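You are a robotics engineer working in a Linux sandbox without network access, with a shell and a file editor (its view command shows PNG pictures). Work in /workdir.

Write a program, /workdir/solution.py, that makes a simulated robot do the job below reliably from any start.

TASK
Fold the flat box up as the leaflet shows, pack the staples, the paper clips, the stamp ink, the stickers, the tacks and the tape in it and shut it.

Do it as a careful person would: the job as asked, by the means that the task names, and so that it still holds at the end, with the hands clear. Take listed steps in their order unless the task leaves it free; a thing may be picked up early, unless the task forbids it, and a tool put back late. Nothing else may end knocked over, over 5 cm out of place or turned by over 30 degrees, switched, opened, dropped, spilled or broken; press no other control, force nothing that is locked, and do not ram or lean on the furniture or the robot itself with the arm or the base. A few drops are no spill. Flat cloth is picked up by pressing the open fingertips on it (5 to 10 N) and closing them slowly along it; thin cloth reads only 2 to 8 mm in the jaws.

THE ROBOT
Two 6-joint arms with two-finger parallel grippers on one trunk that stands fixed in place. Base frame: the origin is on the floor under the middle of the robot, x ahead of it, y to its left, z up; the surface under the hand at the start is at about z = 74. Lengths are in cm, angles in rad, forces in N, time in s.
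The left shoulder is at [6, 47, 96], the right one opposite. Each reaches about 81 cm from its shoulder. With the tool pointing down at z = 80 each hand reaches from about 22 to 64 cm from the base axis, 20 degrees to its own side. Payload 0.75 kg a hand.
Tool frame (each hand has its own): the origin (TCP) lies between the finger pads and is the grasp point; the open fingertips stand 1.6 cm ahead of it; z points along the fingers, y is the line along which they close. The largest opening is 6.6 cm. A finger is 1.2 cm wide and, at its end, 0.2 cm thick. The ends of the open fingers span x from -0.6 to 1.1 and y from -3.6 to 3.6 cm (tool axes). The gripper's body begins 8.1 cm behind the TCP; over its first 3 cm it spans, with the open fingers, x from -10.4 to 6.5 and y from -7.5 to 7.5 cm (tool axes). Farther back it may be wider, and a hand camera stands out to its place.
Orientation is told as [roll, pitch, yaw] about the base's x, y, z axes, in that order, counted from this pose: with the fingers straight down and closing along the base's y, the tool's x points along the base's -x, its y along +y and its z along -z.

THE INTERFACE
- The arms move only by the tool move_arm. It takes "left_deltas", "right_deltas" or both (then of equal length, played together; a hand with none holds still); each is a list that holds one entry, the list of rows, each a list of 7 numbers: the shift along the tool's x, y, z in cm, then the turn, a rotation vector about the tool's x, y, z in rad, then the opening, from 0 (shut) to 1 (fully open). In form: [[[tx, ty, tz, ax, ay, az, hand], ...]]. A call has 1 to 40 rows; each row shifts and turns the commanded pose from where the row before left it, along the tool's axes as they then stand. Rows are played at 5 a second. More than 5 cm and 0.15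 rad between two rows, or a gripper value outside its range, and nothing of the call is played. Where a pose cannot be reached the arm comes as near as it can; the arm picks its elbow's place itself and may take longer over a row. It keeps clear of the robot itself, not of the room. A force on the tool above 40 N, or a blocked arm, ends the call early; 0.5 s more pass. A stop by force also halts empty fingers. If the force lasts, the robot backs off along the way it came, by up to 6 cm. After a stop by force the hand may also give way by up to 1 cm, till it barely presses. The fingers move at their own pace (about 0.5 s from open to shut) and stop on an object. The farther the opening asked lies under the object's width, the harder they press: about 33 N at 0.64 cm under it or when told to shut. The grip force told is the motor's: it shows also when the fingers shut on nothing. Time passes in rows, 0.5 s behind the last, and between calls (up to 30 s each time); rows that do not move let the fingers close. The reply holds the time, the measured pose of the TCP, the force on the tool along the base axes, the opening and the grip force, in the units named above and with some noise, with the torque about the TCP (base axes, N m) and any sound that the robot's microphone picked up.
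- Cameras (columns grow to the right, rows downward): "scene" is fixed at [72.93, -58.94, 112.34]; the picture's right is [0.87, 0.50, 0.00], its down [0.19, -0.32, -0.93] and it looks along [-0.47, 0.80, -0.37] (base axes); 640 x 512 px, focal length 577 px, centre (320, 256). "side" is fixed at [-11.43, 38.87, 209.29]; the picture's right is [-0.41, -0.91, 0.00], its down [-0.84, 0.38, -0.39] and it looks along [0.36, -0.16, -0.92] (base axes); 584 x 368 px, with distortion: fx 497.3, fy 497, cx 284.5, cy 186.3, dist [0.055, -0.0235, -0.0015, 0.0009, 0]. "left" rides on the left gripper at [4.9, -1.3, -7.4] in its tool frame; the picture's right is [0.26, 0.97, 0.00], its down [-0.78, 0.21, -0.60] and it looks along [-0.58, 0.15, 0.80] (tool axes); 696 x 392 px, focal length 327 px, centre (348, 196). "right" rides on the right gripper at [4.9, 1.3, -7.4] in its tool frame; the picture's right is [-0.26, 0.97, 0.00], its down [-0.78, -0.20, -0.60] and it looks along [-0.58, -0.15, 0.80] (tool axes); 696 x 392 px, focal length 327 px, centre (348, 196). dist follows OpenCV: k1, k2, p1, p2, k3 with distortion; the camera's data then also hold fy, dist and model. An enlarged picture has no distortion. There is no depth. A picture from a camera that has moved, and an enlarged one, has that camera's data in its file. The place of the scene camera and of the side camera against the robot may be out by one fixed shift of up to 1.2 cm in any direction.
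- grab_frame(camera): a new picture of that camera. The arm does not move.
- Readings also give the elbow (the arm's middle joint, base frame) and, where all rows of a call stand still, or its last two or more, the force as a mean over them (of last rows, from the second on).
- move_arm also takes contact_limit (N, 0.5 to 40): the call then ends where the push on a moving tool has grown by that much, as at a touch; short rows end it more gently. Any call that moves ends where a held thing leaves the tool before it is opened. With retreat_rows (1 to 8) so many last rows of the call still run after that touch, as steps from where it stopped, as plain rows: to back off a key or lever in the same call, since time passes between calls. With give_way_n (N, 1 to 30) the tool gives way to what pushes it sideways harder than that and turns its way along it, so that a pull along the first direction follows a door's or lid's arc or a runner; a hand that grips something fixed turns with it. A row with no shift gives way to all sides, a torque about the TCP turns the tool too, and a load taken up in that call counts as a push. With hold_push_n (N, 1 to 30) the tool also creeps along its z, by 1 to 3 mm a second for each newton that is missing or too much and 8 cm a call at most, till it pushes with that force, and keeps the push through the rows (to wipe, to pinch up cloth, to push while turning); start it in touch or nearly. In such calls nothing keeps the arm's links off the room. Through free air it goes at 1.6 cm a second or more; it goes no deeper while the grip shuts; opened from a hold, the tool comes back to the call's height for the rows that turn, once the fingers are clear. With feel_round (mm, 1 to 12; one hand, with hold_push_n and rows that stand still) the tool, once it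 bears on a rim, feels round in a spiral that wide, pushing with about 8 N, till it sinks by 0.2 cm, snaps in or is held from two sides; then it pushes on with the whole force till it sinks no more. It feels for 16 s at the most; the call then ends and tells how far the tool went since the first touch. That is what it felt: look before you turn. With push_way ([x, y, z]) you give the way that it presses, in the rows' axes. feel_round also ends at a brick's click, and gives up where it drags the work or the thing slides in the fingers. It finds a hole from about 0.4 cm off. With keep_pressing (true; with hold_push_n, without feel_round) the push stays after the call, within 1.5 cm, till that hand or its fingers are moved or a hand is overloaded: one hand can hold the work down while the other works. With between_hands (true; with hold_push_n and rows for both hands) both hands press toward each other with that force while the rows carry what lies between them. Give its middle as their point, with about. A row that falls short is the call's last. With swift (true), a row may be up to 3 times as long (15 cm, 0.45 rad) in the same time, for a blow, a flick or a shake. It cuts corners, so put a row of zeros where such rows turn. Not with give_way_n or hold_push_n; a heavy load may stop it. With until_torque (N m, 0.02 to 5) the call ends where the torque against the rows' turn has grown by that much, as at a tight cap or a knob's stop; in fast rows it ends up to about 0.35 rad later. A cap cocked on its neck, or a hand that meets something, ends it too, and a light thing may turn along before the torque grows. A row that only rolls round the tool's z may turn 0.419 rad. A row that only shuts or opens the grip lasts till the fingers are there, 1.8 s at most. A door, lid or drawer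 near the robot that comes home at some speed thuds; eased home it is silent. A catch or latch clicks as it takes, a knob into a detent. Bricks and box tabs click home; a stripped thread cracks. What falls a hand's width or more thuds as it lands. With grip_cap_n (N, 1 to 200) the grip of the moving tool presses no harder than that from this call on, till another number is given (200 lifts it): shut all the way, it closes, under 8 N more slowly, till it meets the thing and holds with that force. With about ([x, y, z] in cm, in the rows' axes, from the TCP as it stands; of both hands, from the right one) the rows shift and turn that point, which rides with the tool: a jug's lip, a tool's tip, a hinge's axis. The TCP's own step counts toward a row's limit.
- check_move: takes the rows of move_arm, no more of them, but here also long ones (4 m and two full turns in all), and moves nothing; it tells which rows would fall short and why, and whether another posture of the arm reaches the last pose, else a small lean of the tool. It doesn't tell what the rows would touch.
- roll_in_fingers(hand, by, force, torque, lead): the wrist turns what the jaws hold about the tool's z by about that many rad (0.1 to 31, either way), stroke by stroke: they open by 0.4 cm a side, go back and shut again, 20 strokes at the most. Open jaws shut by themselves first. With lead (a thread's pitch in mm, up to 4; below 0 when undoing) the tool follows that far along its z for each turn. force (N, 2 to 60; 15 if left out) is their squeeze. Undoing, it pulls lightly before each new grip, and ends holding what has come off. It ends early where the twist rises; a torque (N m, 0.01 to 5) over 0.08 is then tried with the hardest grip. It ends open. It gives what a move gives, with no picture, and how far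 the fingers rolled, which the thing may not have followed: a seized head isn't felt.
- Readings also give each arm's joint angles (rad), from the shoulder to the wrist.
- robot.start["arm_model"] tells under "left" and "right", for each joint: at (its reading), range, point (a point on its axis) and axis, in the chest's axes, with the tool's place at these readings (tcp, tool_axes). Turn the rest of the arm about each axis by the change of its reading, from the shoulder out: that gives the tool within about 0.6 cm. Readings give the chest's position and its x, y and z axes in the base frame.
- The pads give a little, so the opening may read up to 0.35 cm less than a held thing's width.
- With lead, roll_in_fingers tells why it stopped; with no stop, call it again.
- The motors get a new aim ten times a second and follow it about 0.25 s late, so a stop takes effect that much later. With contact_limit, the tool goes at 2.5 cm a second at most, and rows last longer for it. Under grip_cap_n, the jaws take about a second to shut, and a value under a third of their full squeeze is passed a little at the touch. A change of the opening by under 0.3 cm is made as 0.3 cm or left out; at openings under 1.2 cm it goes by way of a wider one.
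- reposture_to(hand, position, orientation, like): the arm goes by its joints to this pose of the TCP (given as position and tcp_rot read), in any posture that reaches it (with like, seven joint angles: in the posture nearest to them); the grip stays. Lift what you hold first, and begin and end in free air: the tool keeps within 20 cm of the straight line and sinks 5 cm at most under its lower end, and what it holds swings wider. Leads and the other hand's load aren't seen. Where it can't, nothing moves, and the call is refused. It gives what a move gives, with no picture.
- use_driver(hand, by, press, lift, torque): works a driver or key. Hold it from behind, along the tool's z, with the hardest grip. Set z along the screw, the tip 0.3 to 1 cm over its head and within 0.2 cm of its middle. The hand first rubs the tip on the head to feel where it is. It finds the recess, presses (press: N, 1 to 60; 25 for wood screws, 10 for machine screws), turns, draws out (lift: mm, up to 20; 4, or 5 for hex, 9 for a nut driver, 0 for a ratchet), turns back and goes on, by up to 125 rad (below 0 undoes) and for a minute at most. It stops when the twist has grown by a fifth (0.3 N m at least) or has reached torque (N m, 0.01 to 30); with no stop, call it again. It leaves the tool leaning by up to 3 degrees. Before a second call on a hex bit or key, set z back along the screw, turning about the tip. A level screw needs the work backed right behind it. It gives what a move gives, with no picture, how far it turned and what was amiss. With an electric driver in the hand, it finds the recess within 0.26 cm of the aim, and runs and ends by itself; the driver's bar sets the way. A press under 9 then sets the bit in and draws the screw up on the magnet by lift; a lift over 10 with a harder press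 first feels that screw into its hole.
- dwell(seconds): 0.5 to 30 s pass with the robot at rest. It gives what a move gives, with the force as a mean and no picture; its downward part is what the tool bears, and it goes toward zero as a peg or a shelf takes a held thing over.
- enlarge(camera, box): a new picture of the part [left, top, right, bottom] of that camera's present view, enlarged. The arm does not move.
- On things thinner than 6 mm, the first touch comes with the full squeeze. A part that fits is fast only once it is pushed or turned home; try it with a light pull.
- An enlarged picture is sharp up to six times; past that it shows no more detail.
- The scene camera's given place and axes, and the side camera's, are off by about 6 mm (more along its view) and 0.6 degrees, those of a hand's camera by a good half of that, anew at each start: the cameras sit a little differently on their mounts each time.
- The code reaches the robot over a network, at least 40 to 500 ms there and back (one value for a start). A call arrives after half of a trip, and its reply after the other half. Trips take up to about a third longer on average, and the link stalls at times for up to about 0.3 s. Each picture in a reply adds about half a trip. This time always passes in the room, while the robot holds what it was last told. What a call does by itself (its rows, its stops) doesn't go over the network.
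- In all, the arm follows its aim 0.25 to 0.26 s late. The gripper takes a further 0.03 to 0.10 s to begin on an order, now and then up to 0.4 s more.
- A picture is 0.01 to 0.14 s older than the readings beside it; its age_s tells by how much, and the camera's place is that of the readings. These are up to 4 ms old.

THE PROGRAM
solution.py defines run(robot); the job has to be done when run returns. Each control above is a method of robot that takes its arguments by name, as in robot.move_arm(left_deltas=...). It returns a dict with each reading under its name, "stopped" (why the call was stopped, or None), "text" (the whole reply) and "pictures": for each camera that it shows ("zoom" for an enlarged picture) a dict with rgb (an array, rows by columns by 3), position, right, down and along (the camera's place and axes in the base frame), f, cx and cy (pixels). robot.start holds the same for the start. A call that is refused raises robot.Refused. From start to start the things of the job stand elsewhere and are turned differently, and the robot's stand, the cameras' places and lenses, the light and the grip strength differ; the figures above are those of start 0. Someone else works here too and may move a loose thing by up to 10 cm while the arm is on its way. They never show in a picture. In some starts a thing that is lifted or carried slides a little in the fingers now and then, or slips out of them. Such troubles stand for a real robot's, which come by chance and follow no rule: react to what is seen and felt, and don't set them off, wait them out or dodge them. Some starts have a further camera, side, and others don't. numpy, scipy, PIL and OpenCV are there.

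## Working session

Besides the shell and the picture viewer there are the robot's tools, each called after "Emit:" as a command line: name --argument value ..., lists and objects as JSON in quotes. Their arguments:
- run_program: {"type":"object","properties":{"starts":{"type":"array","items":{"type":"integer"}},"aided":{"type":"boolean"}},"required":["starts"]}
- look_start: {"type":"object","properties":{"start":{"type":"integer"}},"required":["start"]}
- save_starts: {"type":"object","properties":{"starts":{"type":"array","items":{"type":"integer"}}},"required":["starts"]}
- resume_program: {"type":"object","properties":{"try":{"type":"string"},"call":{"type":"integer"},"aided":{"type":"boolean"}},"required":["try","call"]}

Start 0 reads:
t: 0.0
left_position: [32.98, 12.65, 98.07]
left_tcp_rot: [0.017, 0.014, -0.004]
left_contact_force: [0.2, 0.2, -0.1]
left_torque: [-0.04, 0.03, -0.05]
left_opening: 6.6
left_grip_force: 0.1
left_joint angles: [0.904, 0.3, 0.0, 1.435, 0.0, 1.431, 0.901]
left_elbow: [15.01, 35.6, 122.9]
right_position: [33.3, -11.47, 101.8]
right_tcp_rot: [-0.018, 0.016, 0.005]
right_contact_force: [0.4, -0.5, -0.6]
right_torque: [0.02, -0.03, -0.01]
right_opening: 6.6
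right_grip_force: 0.0
right_joint angles: [0.915, 0.328, 0.0, 1.267, 0.002, 1.571, 0.908]
right_elbow: [15.29, -34.89, 122.5]
chest position: [0.02, -0.0, 96.01]
chest axes: [[1.0, 0.0, 0.0], [0.0, 1.0, 0.0], [0.0, 0.0, 1.0]]
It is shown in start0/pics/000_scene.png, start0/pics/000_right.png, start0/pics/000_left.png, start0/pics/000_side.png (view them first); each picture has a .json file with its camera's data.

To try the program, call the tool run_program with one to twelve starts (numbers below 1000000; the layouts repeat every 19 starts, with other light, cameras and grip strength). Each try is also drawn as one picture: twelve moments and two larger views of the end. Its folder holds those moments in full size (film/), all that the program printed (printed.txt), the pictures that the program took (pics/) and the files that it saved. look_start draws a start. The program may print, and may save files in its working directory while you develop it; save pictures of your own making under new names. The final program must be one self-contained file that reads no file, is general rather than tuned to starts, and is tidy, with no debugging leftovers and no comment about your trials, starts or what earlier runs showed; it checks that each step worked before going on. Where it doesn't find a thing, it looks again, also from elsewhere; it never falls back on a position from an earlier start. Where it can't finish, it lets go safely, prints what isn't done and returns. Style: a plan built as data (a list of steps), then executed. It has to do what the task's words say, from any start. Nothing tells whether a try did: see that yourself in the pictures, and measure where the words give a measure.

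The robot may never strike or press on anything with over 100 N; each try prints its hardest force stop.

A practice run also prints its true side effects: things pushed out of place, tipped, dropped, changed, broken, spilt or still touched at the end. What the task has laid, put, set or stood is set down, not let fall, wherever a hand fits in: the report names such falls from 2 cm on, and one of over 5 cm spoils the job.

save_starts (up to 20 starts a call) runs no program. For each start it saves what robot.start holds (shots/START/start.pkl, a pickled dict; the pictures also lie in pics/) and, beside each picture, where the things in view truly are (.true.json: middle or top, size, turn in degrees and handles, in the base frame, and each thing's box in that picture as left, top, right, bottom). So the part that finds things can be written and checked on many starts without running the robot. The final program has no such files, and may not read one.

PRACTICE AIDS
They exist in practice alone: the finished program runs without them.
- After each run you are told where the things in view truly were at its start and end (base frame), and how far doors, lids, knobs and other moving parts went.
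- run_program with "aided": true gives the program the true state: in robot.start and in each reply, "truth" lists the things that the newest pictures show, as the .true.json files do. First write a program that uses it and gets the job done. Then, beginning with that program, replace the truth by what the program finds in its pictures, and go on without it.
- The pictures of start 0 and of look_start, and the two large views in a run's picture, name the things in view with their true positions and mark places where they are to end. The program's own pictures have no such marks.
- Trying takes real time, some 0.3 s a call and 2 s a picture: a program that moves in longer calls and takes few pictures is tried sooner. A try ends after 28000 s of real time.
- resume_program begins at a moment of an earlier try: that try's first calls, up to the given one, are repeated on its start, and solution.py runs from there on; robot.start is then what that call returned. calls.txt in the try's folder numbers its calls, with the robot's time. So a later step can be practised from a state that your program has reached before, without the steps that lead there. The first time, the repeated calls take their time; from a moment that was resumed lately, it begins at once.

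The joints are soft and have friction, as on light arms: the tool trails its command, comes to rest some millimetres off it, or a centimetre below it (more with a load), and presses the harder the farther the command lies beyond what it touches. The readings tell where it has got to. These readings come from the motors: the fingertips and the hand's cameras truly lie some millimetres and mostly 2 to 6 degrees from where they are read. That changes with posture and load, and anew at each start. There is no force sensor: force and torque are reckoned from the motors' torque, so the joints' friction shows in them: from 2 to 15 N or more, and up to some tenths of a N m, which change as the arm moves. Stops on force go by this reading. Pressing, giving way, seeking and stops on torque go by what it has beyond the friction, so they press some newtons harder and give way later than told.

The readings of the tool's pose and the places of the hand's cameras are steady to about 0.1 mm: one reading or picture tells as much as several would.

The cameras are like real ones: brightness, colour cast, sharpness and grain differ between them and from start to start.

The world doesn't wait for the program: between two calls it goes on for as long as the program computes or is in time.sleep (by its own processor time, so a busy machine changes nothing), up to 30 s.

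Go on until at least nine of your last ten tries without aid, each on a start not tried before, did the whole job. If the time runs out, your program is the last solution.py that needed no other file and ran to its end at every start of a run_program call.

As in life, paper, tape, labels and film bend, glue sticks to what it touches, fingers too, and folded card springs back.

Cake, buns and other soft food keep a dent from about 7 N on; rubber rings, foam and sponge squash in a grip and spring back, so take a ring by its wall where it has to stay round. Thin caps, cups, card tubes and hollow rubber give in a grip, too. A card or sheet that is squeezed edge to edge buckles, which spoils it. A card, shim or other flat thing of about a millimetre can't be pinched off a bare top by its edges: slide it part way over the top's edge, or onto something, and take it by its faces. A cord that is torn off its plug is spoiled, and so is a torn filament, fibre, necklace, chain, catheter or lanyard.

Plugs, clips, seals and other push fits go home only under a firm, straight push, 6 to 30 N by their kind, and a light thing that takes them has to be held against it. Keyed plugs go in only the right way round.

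```bash
cd /workdir; ls -laR . | head -100; nproc; free -g; python3 -c "import numpy, scipy, cv2, PIL, sys; print(sys.version, numpy.__version__, scipy.__version__, cv2.__version__, PIL.__version__)"
```

```text
.:
total 16
drwxr-xr-x  4 agent agent 4096 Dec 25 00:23 .
drwxr-xr-x 22 root  root  4096 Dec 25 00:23 ..
drwxr-xr-x  2 agent agent 4096 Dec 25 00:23 pics
drwxr-xr-x  3 agent agent 4096 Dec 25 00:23 start0

./pics:
total 8
drwxr-xr-x 2 agent agent 4096 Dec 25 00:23 .
drwxr-xr-x 4 agent agent 4096 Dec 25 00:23 ..

./start0:
total 12
drwxr-xr-x 3 agent agent 4096 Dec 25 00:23 .
drwxr-xr-x 4 agent agent 4096 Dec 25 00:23 ..
drwxr-xr-x 2 agent agent 4096 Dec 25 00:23 pics

./start0/pics:
total 1496
drwxr-xr-x 2 agent agent   4096 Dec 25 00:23 .
drwxr-xr-x 3 agent agent   4096 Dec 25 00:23 ..
-rw-r--r-- 1 agent agent    193 Jan  1  1970 000_left.json
-rw-r--r-- 1 agent agent 345193 Jan  1  1970 000_left.png
-rw-r--r-- 1 agent agent    197 Jan  1  1970 000_right.json
-rw-r--r-- 1 agent agent 412115 Jan  1  1970 000_right.png
-rw-r--r-- 1 agent agent    193 Jan  1  1970 000_scene.json
-rw-r--r-- 1 agent agent 405112 Jan  1  1970 000_scene.png
-rw-r--r-- 1 agent agent    273 Jan  1  1970 000_side.json
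-rw-r--r-- 1 agent agent 338926 Jan  1  1970 000_side.png
2
               total        used        free      shared  buff/cache   available
Mem:               3           0           3           0           0           3
Swap:              0           0           0
3.13.15 (main, Aug  5 2026, 12:25:43) [GCC 15.3.0] 2.3.5 1.16.1 4.12.0 12.3.0
```

View /workdir/start0/pics/000_scene.png

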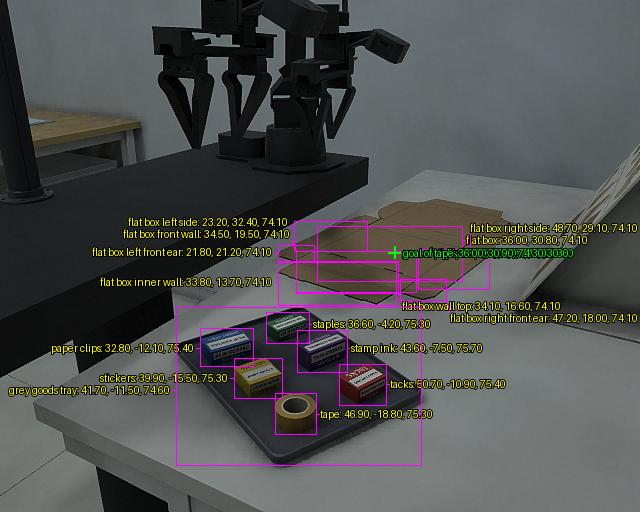

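View /workdir/start0/pics/000_right.png

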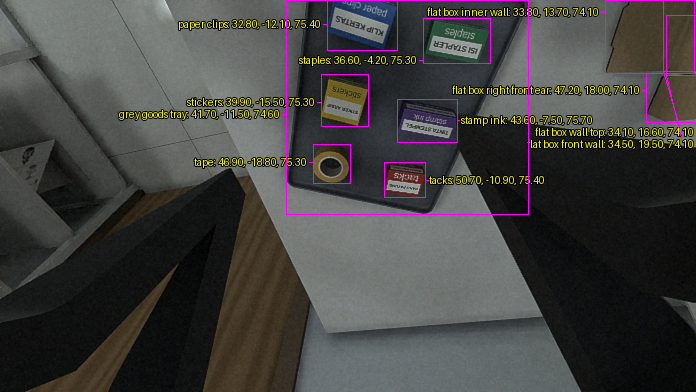

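View /workdir/start0/pics/000_left.png

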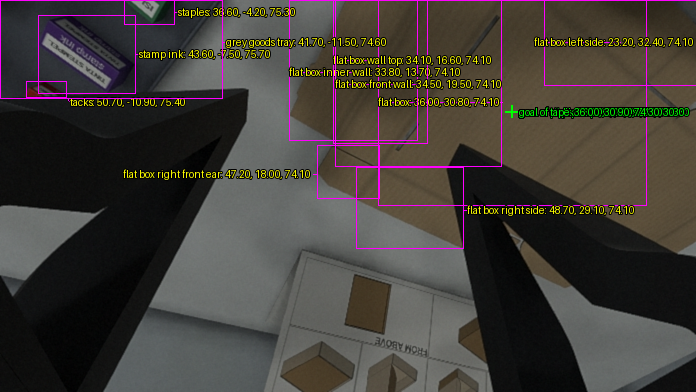

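View /workdir/start0/pics/000_side.png

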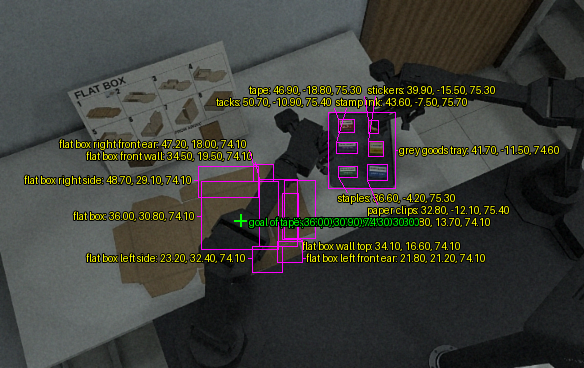

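Emit:
save_starts --starts '[0,1,2,3,4,5,6,7,8,9,10,11,12,13,14,15,16,17,18]'

```text
shots/0: start.pkl, pics/000_scene.true.json, pics/000_right.true.json, pics/000_left.true.json, pics/000_side.true.json
shots/1: start.pkl, pics/000_scene.true.json, pics/000_right.true.json, pics/000_left.true.json, pics/000_side.true.json
shots/2: start.pkl, pics/000_scene.true.json, pics/000_right.true.json, pics/000_left.true.json, pics/000_side.true.json
shots/3: start.pkl, pics/000_scene.true.json, pics/000_right.true.json, pics/000_left.true.json, pics/000_side.true.json
shots/4: start.pkl, pics/000_scene.true.json, pics/000_right.true.json, pics/000_left.true.json, pics/000_side.true.json
shots/5: start.pkl, pics/000_scene.true.json, pics/000_right.true.json, pics/000_left.true.json, pics/000_side.true.json
shots/6: start.pkl, pics/000_scene.true.json, pics/000_right.true.json, pics/000_left.true.json, pics/000_side.true.json
shots/7: start.pkl, pics/000_scene.true.json, pics/000_right.true.json, pics/000_left.true.json, pics/000_side.true.json
shots/8: start.pkl, pics/000_scene.true.json, pics/000_right.true.json, pics/000_left.true.json, pics/000_side.true.json
shots/9: start.pkl, pics/000_scene.true.json, pics/000_right.true.json, pics/000_left.true.json, pics/000_side.true.json
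shots/10: start.pkl, pics/000_scene.true.json, pics/000_right.true.json, pics/000_left.true.json, pics/000_side.true.json
shots/11: start.pkl, pics/000_scene.true.json, pics/000_right.true.json, pics/000_left.true.json, pics/000_side.true.json
shots/12: start.pkl, pics/000_scene.true.json, pics/000_right.true.json, pics/000_left.true.json, pics/000_side.true.json
shots/13: start.pkl, pics/000_scene.true.json, pics/000_right.true.json, pics/000_left.true.json, pics/000_side.true.json
shots/14: start.pkl, pics/000_scene.true.json, pics/000_right.true.json, pics/000_left.true.json, pics/000_side.true.json
shots/15: start.pkl, pics/000_scene.true.json, pics/000_right.true.json, pics/000_left.true.json, pics/000_side.true.json
shots/16: start.pkl, pics/000_scene.true.json, pics/000_right.true.json, pics/000_left.true.json, pics/000_side.true.json
shots/17: start.pkl, pics/000_scene.true.json, pics/000_right.true.json, pics/000_left.true.json, pics/000_side.true.json
shots/18: start.pkl, pics/000_scene.true.json, pics/000_right.true.json, pics/000_left.true.json, pics/000_side.true.json
```

```bash
cd /workdir; cat start0/pics/*.json; ls -R shots | head -50
```

```text
{"position": [28.25, 11.27, 105.46], "right": [-0.252, 0.9675, 0.0221], "down": [0.785, 0.191, 0.5893], "along": [0.5658, 0.1659, -0.8076], "f": 327.3, "cx": 348.0, "cy": 196.0, "age_s": 0.064}{"position": [28.59, -10.08, 109.2], "right": [0.2508, 0.9679, -0.0203], "down": [0.786, -0.1914, 0.5879], "along": [0.5651, -0.1634, -0.8087], "f": 327.3, "cx": 348.0, "cy": 196.0, "age_s": 0.092}{"position": [72.93, -58.94, 112.34], "right": [0.8655, 0.501, 0.0], "down": [0.1854, -0.3203, -0.929], "along": [-0.4654, 0.804, -0.3701], "f": 576.7, "cx": 320.0, "cy": 256.0, "age_s": 0.088}{"position": [-11.43, 38.87, 209.29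], "right": [-0.4097, -0.9122, 0.0], "down": [-0.8393, 0.377, -0.3918], "along": [0.3574, -0.1605, -0.92], "f": 497.3, "cx": 284.5, "cy": 186.3, "fy": 497.0, "dist": [0.055, -0.0235, -0.0015, 0.0009, 0], "model": "radial", "age_s": 0.089}shots:
0
1
10
11
12
13
14
15
16
17
18
2
3
4
5
6
7
8
9

shots/0:
pics
start.pkl

shots/0/pics:
000_left.json
000_left.png
000_left.true.json
000_right.json
000_right.png
000_right.true.json
000_scene.json
000_scene.png
000_scene.true.json
000_side.json
000_side.png
000_side.true.json

shots/1:
pics
start.pkl

shots/1/pics:
000_left.json
000_left.png
000_left.true.json
000_right.json
000_right.png
000_right.true.json
```

```bash
cd /workdir; python3 -c "
import pickle, json, numpy as np
d=pickle.load(open('shots/0/start.pkl','rb'))
for k,v in d.items():
    if k=='pictures':
        for c,p in v.items():
            print(c,{kk:(vv.shape if hasattr(vv,'shape') and vv.ndim==3 else vv) for kk,vv in p.items()})
    else: print(k,':',v)
"; cat shots/0/pics/000_side.true.json; echo; cat shots/0/pics/000_scene.true.json
```

```text
stopped : None
text : t: 0.0
left_position: [32.98, 12.65, 98.07]
left_tcp_rot: [0.017, 0.014, -0.004]
left_contact_force: [0.2, 0.2, -0.1]
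left_torque: [-0.04, 0.03, -0.05]
left_opening: 6.6
left_grip_force: 0.1
left_joint angles: [0.904, 0.3, 0.0, 1.435, 0.0, 1.431, 0.901]
left_elbow: [15.01, 35.6, 122.9]
right_position: [33.3, -11.47, 101.8]
right_tcp_rot: [-0.018, 0.016, 0.005]
right_contact_force: [0.4, -0.5, -0.6]
right_torque: [0.02, -0.03, -0.01]
right_opening: 6.6
right_grip_force: 0.0
right_joint angles: [0.915, 0.328, 0.0, 1.267, 0.002, 1.571, 0.908]
right_elbow: [15.29, -34.89, 122.5]
chest position: [0.02, -0.0, 96.01]
chest axes: [[1.0, 0.0, 0.0], [0.0, 1.0, 0.0], [0.0, 0.0, 1.0]]
t : 0.0
left_position : [32.98, 12.65, 98.07]
left_tcp_rot : [0.017, 0.014, -0.004]
left_contact_force : [0.2, 0.2, -0.1]
left_torque : [-0.04, 0.03, -0.05]
left_opening : 6.6
left_grip_force : 0.1
left_joint angles : [0.904, 0.3, 0.0, 1.435, 0.0, 1.431, 0.901]
left_elbow : [15.01, 35.6, 122.9]
right_position : [33.3, -11.47, 101.8]
right_tcp_rot : [-0.018, 0.016, 0.005]
right_contact_force : [0.4, -0.5, -0.6]
right_torque : [0.02, -0.03, -0.01]
right_opening : 6.6
right_grip_force : 0.0
right_joint angles : [0.915, 0.328, 0.0, 1.267, 0.002, 1.571, 0.908]
right_elbow : [15.29, -34.89, 122.5]
chest position : [0.02, -0.0, 96.01]
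chest axes : [[1.0, 0.0, 0.0], [0.0, 1.0, 0.0], [0.0, 0.0, 1.0]]
scene {'position': array([ 72.93, -58.94, 112.34]), 'right': array([0.8655, 0.501 , 0.    ]), 'down': array([ 0.1854, -0.3203, -0.929 ]), 'along': array([-0.4654,  0.804 , -0.3701]), 'f': 576.7, 'cx': 320.0, 'cy': 256.0, 'age_s': 0.088, 'rgb': (512, 640, 3)}
right {'position': array([ 28.59, -10.08, 109.2 ]), 'right': array([ 0.2508,  0.9679, -0.0203]), 'down': array([ 0.786 , -0.1914,  0.5879]), 'along': array([ 0.5651, -0.1634, -0.8087]), 'f': 327.3, 'cx': 348.0, 'cy': 196.0, 'age_s': 0.092, 'rgb': (392, 696, 3)}
left {'position': array([ 28.25,  11.27, 105.46]), 'right': array([-0.252 ,  0.9675,  0.0221]), 'down': array([0.785 , 0.191 , 0.5893]), 'along': array([ 0.5658,  0.1659, -0.8076]), 'f': 327.3, 'cx': 348.0, 'cy': 196.0, 'age_s': 0.064, 'rgb': (392, 696, 3)}
side {'position': array([-11.43,  38.87, 209.29]), 'right': array([-0.4097, -0.9122,  0.    ]), 'down': array([-0.8393,  0.377 , -0.3918]), 'along': array([ 0.3574, -0.1605, -0.92  ]), 'f': 497.3, 'cx': 284.5, 'cy': 186.3, 'fy': 497.0, 'dist': array([ 0.055 , -0.0235, -0.0015,  0.0009,  0.    ]), 'model': 'radial', 'age_s': 0.089, 'rgb': (368, 584, 3)}
arm_model : {'left': {'at': [0.90443, 0.2995, 0.00017, 1.43484, 0.0007, 1.43065, 0.90007], 'range': [[-3.05433, 3.05433], [-1.81514, 1.22173], [0.0, 0.0], [0.03491, 3.10669], [-3.05433, 3.05433], [-1.8326, 2.19911], [-3.05433, 3.05433]], 'point': [[6.0, 47.0, -4.8], [6.0, 47.0, 0.0], [6.0, 47.0, 0.0], [14.99, 35.57, 26.91], [27.18, 20.06, 23.65], [33.28, 12.3, 22.02], [33.13, 12.49, 11.55]], 'axis': [[0.0, 0.0, -1.0], [0.7861, 0.6181, 0.0], [0.0, 0.0, 0.0], [0.7861, 0.6181, 0.0], [-0.6098, 0.7756, 0.1628], [0.786, 0.6182, -0.0006], [0.015, -0.018, 0.9997]], 'slides': [False, False, False, False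, False, False, False], 'tcp': [32.99, 12.66, 2.05], 'tool_axes': [[-0.9999, 0.0033, 0.0143], [0.0036, 0.9998, 0.018], [-0.0142, 0.018, -0.9997]]}, 'right': {'at': [0.91508, 0.32777, 0.0, 1.26641, 0.00175, 1.57132, 0.90844], 'range': [[-3.05433, 3.05433], [-1.81514, 1.22173], [0.0, 0.0], [0.03491, 3.10669], [-3.05433, 3.05433], [-1.8326, 2.19911], [-3.05433, 3.05433]], 'point': [[6.0, -47.0, -4.81], [6.0, -47.0, 0.0], [6.0, -47.0, 0.0], [15.33, -34.88, 26.48], [27.52, -19.03, 26.02], [33.62, -11.11, 25.78], [33.45, -11.29, 15.31]], 'axis': [[0.0, 0.0, 1.0], [-0.7926, 0.6098, 0.0], [0.0, 0.0, 0.0], [-0.7926, 0.6098, 0.0], [0.6096, 0.7924, -0.0235], [-0.7925, 0.6098, 0.0017], [-0.016, -0.018, -0.9997]], 'slides': [False, False, False, False, False, False, False], 'tcp': [33.31, -11.46, 5.81], 'tool_axes': [[-0.9999, -0.0057, 0.0153], [-0.0059, 0.9998, -0.0179], [-0.0152, -0.018, -0.9997]]}}
{"time_s": 0.0, "things": [{"name": "flat box", "centre": [36.0, 30.8, 74.1], "size": [20.3, 17.3, 0.3], "yaw": -7.0, "tilt": 0, "foot_top_z": [74.0, 74.3], "box": [201, 181, 278, 249]}, {"name": "staples", "centre": [36.6, -4.2, 75.3], "size": [5.0, 2.8, 1.8], "yaw": -112.0, "tilt": 0, "foot_top_z": [74.4, 76.2], "box": [338, 166, 357, 177]}, {"name": "flat box inside", "top": [36.0, 30.9, 74.3], "size": [17.6, 13.6], "yaw": -7.0}, {"name": "paper clips", "centre": [32.8, -12.1, 75.4], "size": [5.4, 3.6, 2.0], "yaw": -119.0, "tilt": 0, "foot_top_z": [74.4, 76.4], "box": [367, 164, 387, 180]}, {"name": "stamp ink", "centre": [43.6, -7.5, 75.7], "size": [5.6, 2.6, 2.6], "yaw": -113.0, "tilt": 0, "foot_top_z": [74.4, 77.0], "box": [336, 142, 357, 153]}, {"name": "stickers", "centre": [39.9, -15.5, 75.3], "size": [4.0, 4.0, 1.8], "yaw": -117.0, "tilt": 0, "foot_top_z": [74.4, 76.2], "box":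 [368, 141, 383, 156]}, {"name": "tacks", "centre": [50.7, -10.9, 75.4], "size": [4.2, 3.2, 2.0], "yaw": -110.0, "tilt": 0, "foot_top_z": [74.4, 76.4], "box": [338, 119, 354, 132]}, {"name": "tape", "centre": [46.9, -18.8, 75.3], "size": [4.2, 4.0, 1.8], "yaw": -118.0, "tilt": 0, "foot_top_z": [74.4, 76.2], "box": [368, 120, 378, 133]}, {"name": "flat box inner wall", "centre": [33.8, 13.7, 74.1], "handles": [[33.5, 11.9, 74.1]], "moves": "turns", "axis": [-0.99, 0.13, 0.0], "pivot": [34.1, 16.3, 74.1], "now": -0.0, "shut_open": [90.0, 0.0], "box": [284, 180, 315, 238]}, {"name": "flat box wall top", "centre": [34.1, 16.6, 74.1], "moves": "turns", "axis": [-0.99, 0.13, 0.0], "pivot": [34.2, 16.9, 74.1], "now": -0.0, "shut_open": [90.0, 0.0], "box": [282, 193, 298, 239]}, {"name": "flat box front wall", "centre": [34.5, 19.5, 74.1], "moves": "turns", "axis": [-0.99, 0.13, 0.0], "pivot": [34.9, 22.2, 74.1], "now": -0.0, "shut_open": [90.0, 0.0], "box": [259, 179, 297, 246]}, {"name": "flat box left front ear", "centre": [21.8, 21.2, 74.1], "handles": [[22.6, 18.9, 74.1]], "moves": "turns", "axis": [-0.99, 0.13, 0.0], "pivot": [22.1, 24.2, 74.1], "now": -0.0, "shut_open": [90.0, 0.0], "box": [277, 241, 302, 262]}, {"name": "flat box right front ear", "centre": [47.2, 18.0, 74.1], "handles": [[46.5, 15.8, 74.1]], "moves": "turns", "axis": [-0.99, 0.13, 0.0], "pivot": [47.7, 20.9, 74.1], "now": -0.0, "shut_open": [90.0, 0.0], "box": [253, 164, 273, 181]}, {"name": "grey goods tray", "centre": [41.7, -11.5, 74.6], "size": [19.0, 25.0, 1.2], "yaw": -115.0, "tilt": 0, "foot_top_z": [74.0, 75.2], "box": [328, 112, 395, 188]}, {"name": "flat box left side", "centre": [23.2, 32.4, 74.1], "moves": "turns", "axis": [0.13, 0.99, 0.0], "pivot": [25.9, 32.1, 74.1], "now": 0.0, "shut_open":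 [90.0, 0.0], "box": [252, 246, 282, 272]}, {"name": "flat box right side", "centre": [48.7, 29.1, 74.1], "moves": "turns", "axis": [-0.13, -0.99, 0.0], "pivot": [46.0, 29.5, 74.1], "now": 0.0, "shut_open": [90.0, 0.0], "box": [198, 166, 258, 197]}]}
{"time_s": 0.0, "things": [{"name": "flat box", "centre": [36.0, 30.8, 74.1], "size": [20.3, 17.3, 0.3], "yaw": -7.0, "tilt": 0, "foot_top_z": [74.0, 74.3], "box": [317, 226, 462, 281]}, {"name": "staples", "centre": [36.6, -4.2, 75.3], "size": [5.0, 2.8, 1.8], "yaw": -112.0, "tilt": 0, "foot_top_z": [74.4, 76.2], "box": [266, 312, 309, 343]}, {"name": "flat box inside", "top": [36.0, 30.9, 74.3], "size": [17.6, 13.6], "yaw": -7.0}, {"name": "paper clips", "centre": [32.8, -12.1, 75.4], "size": [5.4, 3.6, 2.0], "yaw": -119.0, "tilt": 0, "foot_top_z": [74.4, 76.4], "box": [200, 328, 253, 366]}, {"name": "stamp ink", "centre": [43.6, -7.5, 75.7], "size": [5.6, 2.6, 2.6], "yaw": -113.0, "tilt": 0, "foot_top_z": [74.4, 77.0], "box": [297, 330, 347, 372]}, {"name": "stickers", "centre": [39.9, -15.5, 75.3], "size": [4.0, 4.0, 1.8], "yaw": -117.0, "tilt": 0, "foot_top_z": [74.4, 76.2], "box": [234, 358, 282, 398]}, {"name": "tacks", "centre": [50.7, -10.9, 75.4], "size": [4.2, 3.2, 2.0], "yaw": -110.0, "tilt": 0, "foot_top_z": [74.4, 76.4], "box": [339, 364, 386, 405]}, {"name": "tape", "centre": [46.9, -18.8, 75.3], "size": [4.2, 4.0, 1.8], "yaw": -118.0, "tilt": 0, "foot_top_z": [74.4, 76.2], "box": [275, 393, 316, 434]}, {"name": "flat box inner wall", "centre": [33.8, 13.7, 74.1], "handles": [[33.5, 11.9, 74.1]], "moves": "turns", "axis": [-0.99, 0.13, 0.0], "pivot": [34.1, 16.3, 74.1], "now": -0.0, "shut_open": [90.0, 0.0], "box": [278, 262, 396, 305]}, {"name": "flat box wall top", "centre": [34.1, 16.6, 74.1], "moves": "turns",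 "axis": [-0.99, 0.13, 0.0], "pivot": [34.2, 16.9, 74.1], "now": -0.0, "shut_open": [90.0, 0.0], "box": [296, 261, 398, 293]}, {"name": "flat box front wall", "centre": [34.5, 19.5, 74.1], "moves": "turns", "axis": [-0.99, 0.13, 0.0], "pivot": [34.9, 22.2, 74.1], "now": -0.0, "shut_open": [90.0, 0.0], "box": [296, 251, 416, 292]}, {"name": "flat box left front ear", "centre": [21.8, 21.2, 74.1], "handles": [[22.6, 18.9, 74.1]], "moves": "turns", "axis": [-0.99, 0.13, 0.0], "pivot": [22.1, 24.2, 74.1], "now": -0.0, "shut_open": [90.0, 0.0], "box": [278, 245, 314, 261]}, {"name": "flat box right front ear", "centre": [47.2, 18.0, 74.1], "handles": [[46.5, 15.8, 74.1]], "moves": "turns", "axis": [-0.99, 0.13, 0.0], "pivot": [47.7, 20.9, 74.1], "now": -0.0, "shut_open": [90.0, 0.0], "box": [400, 279, 446, 300]}, {"name": "grey goods tray", "centre": [41.7, -11.5, 74.6], "size": [19.0, 25.0, 1.2], "yaw": -115.0, "tilt": 0, "foot_top_z": [74.0, 75.2], "box": [176, 307, 421, 465]}, {"name": "flat box left side", "centre": [23.2, 32.4, 74.1], "moves": "turns", "axis": [0.13, 0.99, 0.0], "pivot": [25.9, 32.1, 74.1], "now": 0.0, "shut_open": [90.0, 0.0], "box": [294, 221, 367, 251]}, {"name": "flat box right side", "centre": [48.7, 29.1, 74.1], "moves": "turns", "axis": [-0.13, -0.99, 0.0], "pivot": [46.0, 29.5, 74.1], "now": 0.0, "shut_open": [90.0, 0.0], "box": [418, 249, 489, 289]}]}
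```

View /workdir/shots/0/pics/000_side.png

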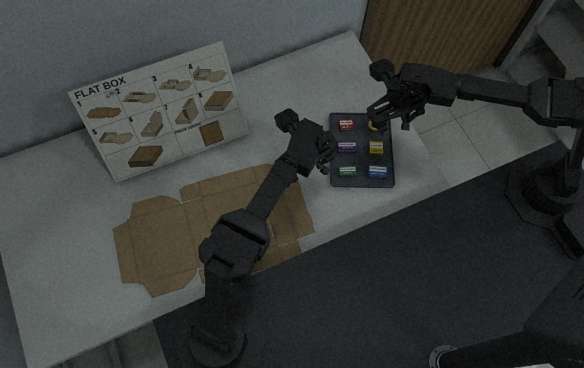

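```bash
cd /workdir; mkdir -p tmp; cat > tmp/sheet.py <<'E'
import cv2, numpy as np, os, json
for cam,cols in (('scene',4),('side',4),('left',3),('right',3)):
    ims=[]
    for s in range(19):
        p=f'shots/{s}/pics/000_{cam}.png'
        if not os.path.exists(p): continue
        im=cv2.imread(p); im=cv2.resize(im,(500,int(500*im.shape[0]/im.shape[1])))
        cv2.putText(im,str(s),(5,20),0,0.7,(0,255,255),2)
        ims.append(im)
    h=max(i.shape[0] for i in ims)
    ims=[cv2.copyMakeBorder(i,0,h-i.shape[0],0,0,0) for i in ims]
    while len(ims)%4: ims.append(np.zeros_like(ims[0]))
    cv2.imwrite(f'tmp/sheet_{cam}.png',np.vstack([np.hstack(ims[i:i+4]) for i in range(0,len(ims),4)]))
import pickle
for s in range(19):
    th={}
    for cam in ('scene','side','left','right'):
        p=f'shots/{s}/pics/000_{cam}.true.json'
        if os.path.exists(p):
            for t in json.load(open(p))['things']: th[t['name']]=t
    d=pickle.load(open(f'shots/{s}/start.pkl','rb'))
    print(s, list(d['pictures']), d['left_position'], d['right_position'], d['chest position'], d['arm_model']['left']['point'][1], d['pictures']['scene']['position'])
    for n in ('flat box','flat box inside','grey goods tray','staples','paper clips','stamp ink','stickers','tacks','tape'):
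        t=th.get(n)
        if t: print('    ',n,t.get('centre',t.get('top')),t['size'],t['yaw'])
    print('    ',[n for n in th if n not in ('flat box','flat box inside','grey goods tray','staples','paper clips','stamp ink','stickers','tacks','tape')])
E
python3 tmp/sheet.py
```

```text
0 ['scene', 'right', 'left', 'side'] [32.98, 12.65, 98.07] [33.3, -11.47, 101.8] [0.02, -0.0, 96.01] [6.0, 47.0, 0.0] [ 72.93 -58.94 112.34]
     flat box [36.0, 30.8, 74.1] [20.3, 17.3, 0.3] -7.0
     flat box inside [36.0, 30.9, 74.3] [17.6, 13.6] -7.0
     grey goods tray [41.7, -11.5, 74.6] [19.0, 25.0, 1.2] -115.0
     staples [36.6, -4.2, 75.3] [5.0, 2.8, 1.8] -112.0
     paper clips [32.8, -12.1, 75.4] [5.4, 3.6, 2.0] -119.0
     stamp ink [43.6, -7.5, 75.7] [5.6, 2.6, 2.6] -113.0
     stickers [39.9, -15.5, 75.3] [4.0, 4.0, 1.8] -117.0
     tacks [50.7, -10.9, 75.4] [4.2, 3.2, 2.0] -110.0
     tape [46.9, -18.8, 75.3] [4.2, 4.0, 1.8] -118.0
     ['flat box inner wall', 'flat box wall top', 'flat box front wall', 'flat box left front ear', 'flat box right front ear', 'flat box left side', 'flat box right side']
1 ['scene', 'right', 'left', 'side'] [31.51, 16.14, 104.18] [27.69, -7.89, 104.6] [0.02, -0.02, 96.01] [6.0, 47.0, 0.0] [ 10.66 -56.83 115.56]
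     flat box [38.9, 33.9, 74.1] [20.3, 17.3, 0.3] -13.0
     flat box inside [39.0, 34.1, 74.3] [17.6, 13.6] -13.0
     grey goods tray [42.9, -6.8, 74.6] [19.0, 25.0, 1.2] 164.0
     staples [49.3, -0.5, 75.3] [5.0, 2.8, 1.8] 167.0
     paper clips [40.8, 1.9, 75.4] [5.4, 3.6, 2.0] 160.0
     stamp ink [47.1, -8.0, 75.7] [5.6, 2.6, 2.6] 166.0
     stickers [38.6, -5.5, 75.3] [4.0, 4.0, 1.8] 162.0
     tacks [44.9, -15.5, 75.4] [4.2, 3.2, 2.0] 169.0
     tape [36.4, -13.0, 75.3] [4.2, 4.0, 1.8] 161.0
     ['flat box inner wall', 'flat box wall top', 'flat box front wall', 'flat box left front ear', 'flat box right front ear', 'flat box left side', 'flat box right side']
2 ['scene', 'right', 'left', 'side'] [33.97, 9.6, 102.09] [39.95, -35.92, 97.33] [0.0, 0.01, 95.97] [6.0, 47.0, 0.0] [ 21.09 -73.04 124.26]
     flat box [42.9, 16.9, 74.1] [20.3, 17.3, 0.3] -11.0
     flat box inside [43.0, 17.1, 74.3] [17.6, 13.6] -11.0
     grey goods tray [44.5, -23.7, 74.6] [19.0, 25.0, 1.2] 60.0
     staples [49.0, -31.4, 75.3] [5.0, 2.8, 1.8] 63.0
     paper clips [53.4, -23.8, 75.4] [5.4, 3.6, 2.0] 56.0
     stamp ink [42.3, -27.6, 75.7] [5.6, 2.6, 2.6] 62.0
     stickers [46.6, -19.9, 75.3] [4.0, 4.0, 1.8] 58.0
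     tacks [35.5, -23.7, 75.4] [4.2, 3.2, 2.0] 65.0
     tape [39.9, -16.1, 75.3] [4.2, 4.0, 1.8] 57.0
     ['flat box left front ear', 'flat box front wall', 'flat box wall top', 'flat box left side', 'flat box inner wall', 'flat box left back ear', 'flat box right front ear']
3 ['scene', 'right', 'left', 'side'] [28.51, 4.41, 104.5] [35.9, -30.81, 99.17] [0.01, 0.01, 96.0] [6.0, 47.0, 0.0] [  66.26 -106.83  114.21]
     flat box [31.6, 20.8, 74.1] [20.3, 17.3, 0.3] -1.0
     flat box inside [31.6, 21.0, 74.3] [17.6, 13.6] -1.0
     grey goods tray [41.9, -18.6, 74.6] [19.0, 25.0, 1.2] -124.0
     staples [37.9, -10.6, 75.3] [5.0, 2.8, 1.8] -121.0
     paper clips [33.0, -17.8, 75.4] [5.4, 3.6, 2.0] -128.0
     stamp ink [44.4, -14.9, 75.7] [5.6, 2.6, 2.6] -122.0
     stickers [39.5, -22.2, 75.3] [4.0, 4.0, 1.8] -126.0
     tacks [50.9, -19.3, 75.4] [4.2, 3.2, 2.0] -119.0
     tape [45.9, -26.6, 75.3] [4.2, 4.0, 1.8] -127.0
     ['flat box inner wall', 'flat box wall top', 'flat box front wall', 'flat box left front ear', 'flat box right front ear', 'flat box left side', 'flat box right side']
4 ['scene', 'right', 'left', 'side'] [33.47, 11.44, 102.7] [37.86, -17.4, 98.32] [0.01, 0.0, 96.0] [6.0, 47.0, 0.0] [ 64.3  -64.8  108.75]
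     flat box [30.3, 21.5, 74.1] [20.3, 17.3, 0.3] 12.0
     flat box inside [30.3, 21.7, 74.3] [17.6, 13.6] 12.0
     grey goods tray [38.4, -13.7, 74.6] [19.0, 25.0, 1.2] 154.0
     staples [45.8, -8.6, 75.3] [5.0, 2.8, 1.8] 157.0
     paper clips [37.9, -4.7, 75.4] [5.4, 3.6, 2.0] 150.0
     stamp ink [42.4, -15.6, 75.7] [5.6, 2.6, 2.6] 156.0
     stickers [34.5, -11.7, 75.3] [4.0, 4.0, 1.8] 152.0
     tacks [39.0, -22.6, 75.4] [4.2, 3.2, 2.0] 159.0
     tape [31.1, -18.7, 75.3] [4.2, 4.0, 1.8] 151.0
     ['flat box front wall', 'flat box wall top', 'flat box inner wall', 'flat box right front ear', 'flat box left front ear', 'flat box right side', 'flat box left side']
5 ['scene', 'right', 'left', 'side'] [35.12, 2.91, 96.71] [47.04, -35.17, 98.39] [0.0, 0.0, 96.01] [6.0, 47.0, 0.0] [  69.21 -113.74  110.27]
     flat box [37.8, 17.2, 74.1] [20.3, 17.3, 0.3] 6.0
     flat box inside [37.8, 17.3, 74.3] [17.6, 13.6] 6.0
     grey goods tray [42.0, -19.0, 74.6] [19.0, 25.0, 1.2] 170.0
     staples [47.7, -12.1, 75.3] [5.0, 2.8, 1.8] 173.0
     paper clips [39.0, -10.6, 75.4] [5.4, 3.6, 2.0] 166.0
     stamp ink [46.4, -19.8, 75.7] [5.6, 2.6, 2.6] 172.0
     stickers [37.7, -18.3, 75.3] [4.0, 4.0, 1.8] 168.0
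     tacks [45.1, -27.5, 75.4] [4.2, 3.2, 2.0] 175.0
     tape [36.4, -26.0, 75.3] [4.2, 4.0, 1.8] 167.0
     ['flat box wall top', 'flat box front wall', 'flat box inner wall', 'flat box left front ear', 'flat box left side', 'flat box right front ear', 'flat box right side']
6 ['scene', 'right', 'left', 'side'] [38.59, 29.18, 97.8] [34.56, -6.63, 99.12] [0.0, 0.03, 96.0] [6.0, 47.0, 0.0] [ 17.19 -62.78 105.17]
     flat box [36.3, 31.0, 74.1] [20.3, 17.3, 0.3] 19.0
     flat box inside [36.3, 31.1, 74.3] [17.6, 13.6] 19.0
     grey goods tray [46.8, -6.3, 74.6] [19.0, 25.0, 1.2] 178.0
     staples [51.4, 1.4, 75.3] [5.0, 2.8, 1.8] -179.0
     paper clips [42.6, 1.7, 75.4] [5.4, 3.6, 2.0] 174.0
     stamp ink [51.2, -6.4, 75.7] [5.6, 2.6, 2.6] -180.0
     stickers [42.4, -6.1, 75.3] [4.0, 4.0, 1.8] 176.0
     tacks [50.9, -14.2, 75.4] [4.2, 3.2, 2.0] -177.0
     tape [42.1, -13.9, 75.3] [4.2, 4.0, 1.8] 175.0
     ['flat box front wall', 'flat box wall top', 'flat box right side', 'flat box back wall', 'flat box right front ear', 'flat box left side', 'flat box inner wall']
7 ['scene', 'right', 'left', 'side'] [28.7, -1.42, 94.23] [27.65, -35.9, 102.08] [0.0, -0.01, 95.98] [6.0, 47.0, 0.0] [-13.82   0.53 146.84]
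     flat box [26.5, 5.1, 74.1] [20.3, 17.3, 0.3] 13.0
     flat box inside [26.5, 5.3, 74.3] [17.6, 13.6] 13.0
     staples [35.6, -34.9, 75.3] [5.0, 2.8, 1.8] 5.0
     paper clips [44.4, -34.5, 75.4] [5.4, 3.6, 2.0] -2.0
     stamp ink [35.3, -27.1, 75.7] [5.6, 2.6, 2.6] 4.0
     stickers [44.1, -26.7, 75.3] [4.0, 4.0, 1.8] 0.0
     tacks [35.0, -19.3, 75.4] [4.2, 3.2, 2.0] 7.0
     tape [43.8, -18.9, 75.3] [4.2, 4.0, 1.8] -1.0
     ['flat box front wall', 'flat box wall top', 'flat box inner wall', 'flat box right front ear', 'flat box right side', 'flat box left front ear', 'flat box left side', 'flat box back wall']
8 ['scene', 'right', 'left', 'side'] [35.69, 26.44, 98.41] [39.72, -12.43, 96.4] [0.02, -0.01, 96.01] [6.0, 47.0, 0.0] [ 51.95 -59.72 103.29]
     flat box [33.1, 28.9, 74.1] [20.3, 17.3, 0.3] -6.0
     flat box inside [33.1, 29.0, 74.3] [17.6, 13.6] -6.0
     grey goods tray [39.0, -6.6, 74.6] [19.0, 25.0, 1.2] 82.0
     staples [46.1, -12.0, 75.3] [5.0, 2.8, 1.8] 85.0
     paper clips [47.4, -3.3, 75.4] [5.4, 3.6, 2.0] 78.0
     stamp ink [38.4, -10.9, 75.7] [5.6, 2.6, 2.6] 84.0
     stickers [39.7, -2.2, 75.3] [4.0, 4.0, 1.8] 80.0
     tacks [30.7, -9.8, 75.4] [4.2, 3.2, 2.0] 87.0
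     tape [32.0, -1.1, 75.3] [4.2, 4.0, 1.8] 79.0
     ['flat box front wall', 'flat box right side', 'flat box wall top', 'flat box right front ear', 'flat box back wall', 'flat box inner wall', 'flat box left side']
9 ['scene', 'right', 'left', 'side'] [36.19, 20.97, 100.74] [34.69, -6.07, 101.54] [0.0, -0.01, 96.01] [6.0, 47.0, 0.0] [ 45.97 -63.89 102.99]
     flat box [31.2, 30.9, 74.1] [20.3, 17.3, 0.3] 18.0
     flat box inside [31.2, 31.1, 74.3] [17.6, 13.6] 18.0
     grey goods tray [41.7, -5.0, 74.6] [19.0, 25.0, 1.2] -50.0
     staples [32.9, -6.7, 75.3] [5.0, 2.8, 1.8] -47.0
     paper clips [38.6, -13.4, 75.4] [5.4, 3.6, 2.0] -54.0
     stamp ink [38.8, -1.6, 75.7] [5.6, 2.6, 2.6] -48.0
     stickers [44.5, -8.3, 75.3] [4.0, 4.0, 1.8] -52.0
     tacks [44.8, 3.4, 75.4] [4.2, 3.2, 2.0] -45.0
     tape [50.5, -3.3, 75.3] [4.2, 4.0, 1.8] -53.0
     ['flat box front wall', 'flat box wall top', 'flat box inner wall', 'flat box right front ear', 'flat box left front ear', 'flat box right side', 'flat box left side']
10 ['scene', 'right', 'left', 'side'] [38.57, 22.59, 97.9] [33.65, -10.56, 99.41] [0.01, -0.0, 95.98] [6.0, 47.0, 0.0] [ 66.21 -90.36 136.25]
     flat box [38.7, 32.9, 74.1] [20.3, 17.3, 0.3] 6.0
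     flat box inside [38.7, 33.0, 74.3] [17.6, 13.6] 6.0
     grey goods tray [45.3, -10.1, 74.6] [19.0, 25.0, 1.2] 135.0
     staples [53.9, -7.8, 75.3] [5.0, 2.8, 1.8] 138.0
     paper clips [47.8, -1.5, 75.4] [5.4, 3.6, 2.0] 131.0
     stamp ink [48.4, -13.3, 75.7] [5.6, 2.6, 2.6] 137.0
     stickers [42.2, -7.0, 75.3] [4.0, 4.0, 1.8] 133.0
     tacks [42.8, -18.7, 75.4] [4.2, 3.2, 2.0] 140.0
     tape [36.6, -12.5, 75.3] [4.2, 4.0, 1.8] 132.0
     ['flat box front wall', 'flat box wall top', 'flat box inner wall', 'flat box left front ear', 'flat box right front ear', 'flat box left side', 'flat box right side']
11 ['scene', 'right', 'left', 'side'] [27.87, 7.85, 105.69] [36.68, -19.94, 99.68] [0.01, -0.01, 96.0] [6.0, 47.0, 0.0] [-27.93 -40.92 118.46]
     flat box [42.7, 23.6, 74.1] [20.3, 17.3, 0.3] -3.0
     flat box inside [42.7, 23.8, 74.3] [17.6, 13.6] -3.0
     grey goods tray [40.6, -14.9, 74.6] [19.0, 25.0, 1.2] -25.0
     staples [33.3, -20.1, 75.3] [5.0, 2.8, 1.8] -22.0
     paper clips [41.3, -23.9, 75.4] [5.4, 3.6, 2.0] -29.0
     stamp ink [36.6, -13.1, 75.7] [5.6, 2.6, 2.6] -23.0
     stickers [44.6, -16.8, 75.3] [4.0, 4.0, 1.8] -27.0
     tacks [39.9, -6.0, 75.4] [4.2, 3.2, 2.0] -20.0
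     tape [47.9, -9.7, 75.3] [4.2, 4.0, 1.8] -28.0
     ['flat box left front ear', 'flat box inner wall', 'flat box wall top', 'flat box front wall', 'flat box left side', 'flat box right front ear', 'flat box left back ear']
12 ['scene', 'right', 'left', 'side'] [34.13, 9.0, 97.55] [36.81, -19.59, 99.31] [-0.0, -0.01, 96.01] [6.0, 47.0, 0.0] [ 26.66 -65.42 124.82]
     flat box [40.3, 22.2, 74.1] [20.3, 17.3, 0.3] -16.0
     flat box inside [40.4, 22.3, 74.3] [17.6, 13.6] -16.0
     grey goods tray [43.5, -15.1, 74.6] [19.0, 25.0, 1.2] -100.0
     staples [36.6, -9.5, 75.3] [5.0, 2.8, 1.8] -97.0
     paper clips [35.1, -18.1, 75.4] [5.4, 3.6, 2.0] -104.0
     stamp ink [44.3, -10.8, 75.7] [5.6, 2.6, 2.6] -98.0
     stickers [42.8, -19.4, 75.3] [4.0, 4.0, 1.8] -102.0
     tacks [52.0, -12.1, 75.4] [4.2, 3.2, 2.0] -95.0
     tape [50.5, -20.8, 75.3] [4.2, 4.0, 1.8] -103.0
     ['flat box wall top', 'flat box inner wall', 'flat box front wall', 'flat box left front ear', 'flat box right front ear', 'flat box left side', 'flat box right side']
13 ['scene', 'right', 'left', 'side'] [30.85, 17.29, 105.6] [33.23, -70.93, 102.95] [0.01, 0.02, 96.0] [6.0, 47.0, 0.0] [   1.16 -105.4   113.47]
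     flat box [52.1, 31.9, 74.1] [20.3, 17.3, 0.3] 21.0
     flat box inside [52.1, 32.1, 74.3] [17.6, 13.6] 21.0
     staples [60.8, -20.1, 75.3] [5.0, 2.8, 1.8] 78.0
     paper clips [63.2, -11.6, 75.4] [5.4, 3.6, 2.0] 71.0
     stamp ink [53.3, -18.0, 75.7] [5.6, 2.6, 2.6] 77.0
     stickers [55.6, -9.5, 75.3] [4.0, 4.0, 1.8] 73.0
     tacks [45.8, -16.0, 75.4] [4.2, 3.2, 2.0] 80.0
     tape [48.1, -7.5, 75.3] [4.2, 4.0, 1.8] 72.0
     ['flat box left side', 'flat box left front ear', 'flat box left back ear', 'flat box front wall', 'flat box wall top', 'flat box inner wall', 'flat box back wall', 'flat box left lid wing']
14 ['scene', 'right', 'left', 'side'] [35.85, 21.49, 99.18] [27.58, -8.62, 106.23] [0.0, -0.0, 96.01] [6.0, 47.0, 0.0] [ 56.24 -59.19 117.9 ]
     flat box [28.2, 28.9, 74.1] [20.3, 17.3, 0.3] -18.0
     flat box inside [28.3, 29.1, 74.3] [17.6, 13.6] -18.0
     staples [40.4, -17.6, 75.3] [5.0, 2.8, 1.8] 46.0
     paper clips [46.8, -11.6, 75.4] [5.4, 3.6, 2.0] 39.0
     stamp ink [35.1, -11.8, 75.7] [5.6, 2.6, 2.6] 45.0
     stickers [41.5, -5.9, 75.3] [4.0, 4.0, 1.8] 41.0
     tacks [29.8, -6.1, 75.4] [4.2, 3.2, 2.0] 48.0
     tape [36.2, -0.1, 75.3] [4.2, 4.0, 1.8] 40.0
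     ['flat box right side', 'flat box right front ear', 'flat box front wall', 'flat box wall top', 'flat box inner wall', 'flat box right back ear', 'flat box leaflet', 'flat box back wall']
15 ['scene', 'right', 'left', 'side'] [36.57, 20.1, 97.13] [26.51, -11.66, 106.3] [-0.01, -0.0, 95.99] [6.0, 47.0, 0.0] [ 50.03 -63.28 107.38]
     flat box [31.6, 28.4, 74.1] [20.3, 17.3, 0.3] -8.0
     flat box inside [31.6, 28.5, 74.3] [17.6, 13.6] -8.0
     staples [48.9, -12.4, 75.3] [5.0, 2.8, 1.8] 115.0
     paper clips [45.6, -4.2, 75.4] [5.4, 3.6, 2.0] 108.0
     stamp ink [41.7, -15.3, 75.7] [5.6, 2.6, 2.6] 114.0
     stickers [38.4, -7.2, 75.3] [4.0, 4.0, 1.8] 110.0
     tacks [34.5, -18.3, 75.4] [4.2, 3.2, 2.0] 117.0
     tape [31.1, -10.1, 75.3] [4.2, 4.0, 1.8] 109.0
     ['flat box front wall', 'flat box right front ear', 'flat box wall top', 'flat box right side', 'flat box inner wall', 'flat box left front ear', 'flat box back wall', 'flat box right back ear']
16 ['scene', 'right', 'left', 'side'] [45.63, 30.83, 97.47] [34.31, -7.75, 99.37] [-0.02, -0.0, 96.02] [6.0, 47.0, 0.0] [ 38.41 -95.68 124.76]
     flat box [37.1, 32.8, 74.1] [20.3, 17.3, 0.3] -4.0
     flat box inside [37.2, 33.0, 74.3] [17.6, 13.6] -4.0
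     grey goods tray [37.7, -7.9, 74.6] [19.0, 25.0, 1.2] 59.0
     staples [42.0, -15.7, 75.3] [5.0, 2.8, 1.8] 62.0
     paper clips [46.6, -8.2, 75.4] [5.4, 3.6, 2.0] 55.0
     stamp ink [35.4, -11.7, 75.7] [5.6, 2.6, 2.6] 61.0
     stickers [40.0, -4.2, 75.3] [4.0, 4.0, 1.8] 57.0
     tacks [28.7, -7.6, 75.4] [4.2, 3.2, 2.0] 64.0
     tape [33.3, -0.1, 75.3] [4.2, 4.0, 1.8] 56.0
     ['flat box right side', 'flat box leaflet', 'flat box right front ear', 'flat box front wall', 'flat box right back ear', 'flat box back wall', 'flat box wall top']
17 ['scene', 'right', 'left', 'side'] [34.76, 23.27, 106.92] [27.24, -9.64, 106.23] [0.01, -0.01, 95.98] [6.0, 47.0, 0.0] [-12.73   1.47 147.96]
     flat box [27.4, 29.0, 74.1] [20.3, 17.3, 0.3] -6.0
     flat box inside [27.4, 29.2, 74.3] [17.6, 13.6] -6.0
     grey goods tray [39.6, -6.5, 74.6] [19.0, 25.0, 1.2] 94.0
     staples [47.7, -10.3, 75.3] [5.0, 2.8, 1.8] 97.0
     paper clips [47.1, -1.5, 75.4] [5.4, 3.6, 2.0] 90.0
     stamp ink [39.9, -10.8, 75.7] [5.6, 2.6, 2.6] 96.0
     stickers [39.3, -2.1, 75.3] [4.0, 4.0, 1.8] 92.0
     tacks [32.1, -11.4, 75.4] [4.2, 3.2, 2.0] 99.0
     tape [31.5, -2.6, 75.3] [4.2, 4.0, 1.8] 91.0
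     ['flat box right side', 'flat box right front ear', 'flat box front wall', 'flat box leaflet', 'flat box wall top', 'flat box inner wall', 'flat box right back ear']
18 ['scene', 'right', 'left', 'side'] [27.4, 9.4, 105.95] [40.11, -26.97, 101.21] [0.0, -0.01, 96.0] [6.0, 47.0, 0.0] [  2.57  87.68 102.82]
     flat box [47.1, 18.3, 74.1] [20.3, 17.3, 0.3] -6.0
     flat box inside [47.1, 18.5, 74.3] [17.6, 13.6] -6.0
     grey goods tray [61.0, -19.3, 74.6] [19.0, 25.0, 1.2] 122.0
     staples [69.9, -18.8, 75.3] [5.0, 2.8, 1.8] 125.0
     paper clips [65.2, -11.4, 75.4] [5.4, 3.6, 2.0] 118.0
     stamp ink [63.4, -23.0, 75.7] [5.6, 2.6, 2.6] 124.0
     stickers [58.6, -15.6, 75.3] [4.0, 4.0, 1.8] 120.0
     tacks [56.8, -27.2, 75.4] [4.2, 3.2, 2.0] 127.0
     tape [52.1, -19.8, 75.3] [4.2, 4.0, 1.8] 119.0
     ['flat box left front ear', 'flat box left side', 'flat box front wall', 'flat box wall top', 'flat box inner wall', 'flat box left back ear', 'flat box back wall']
```

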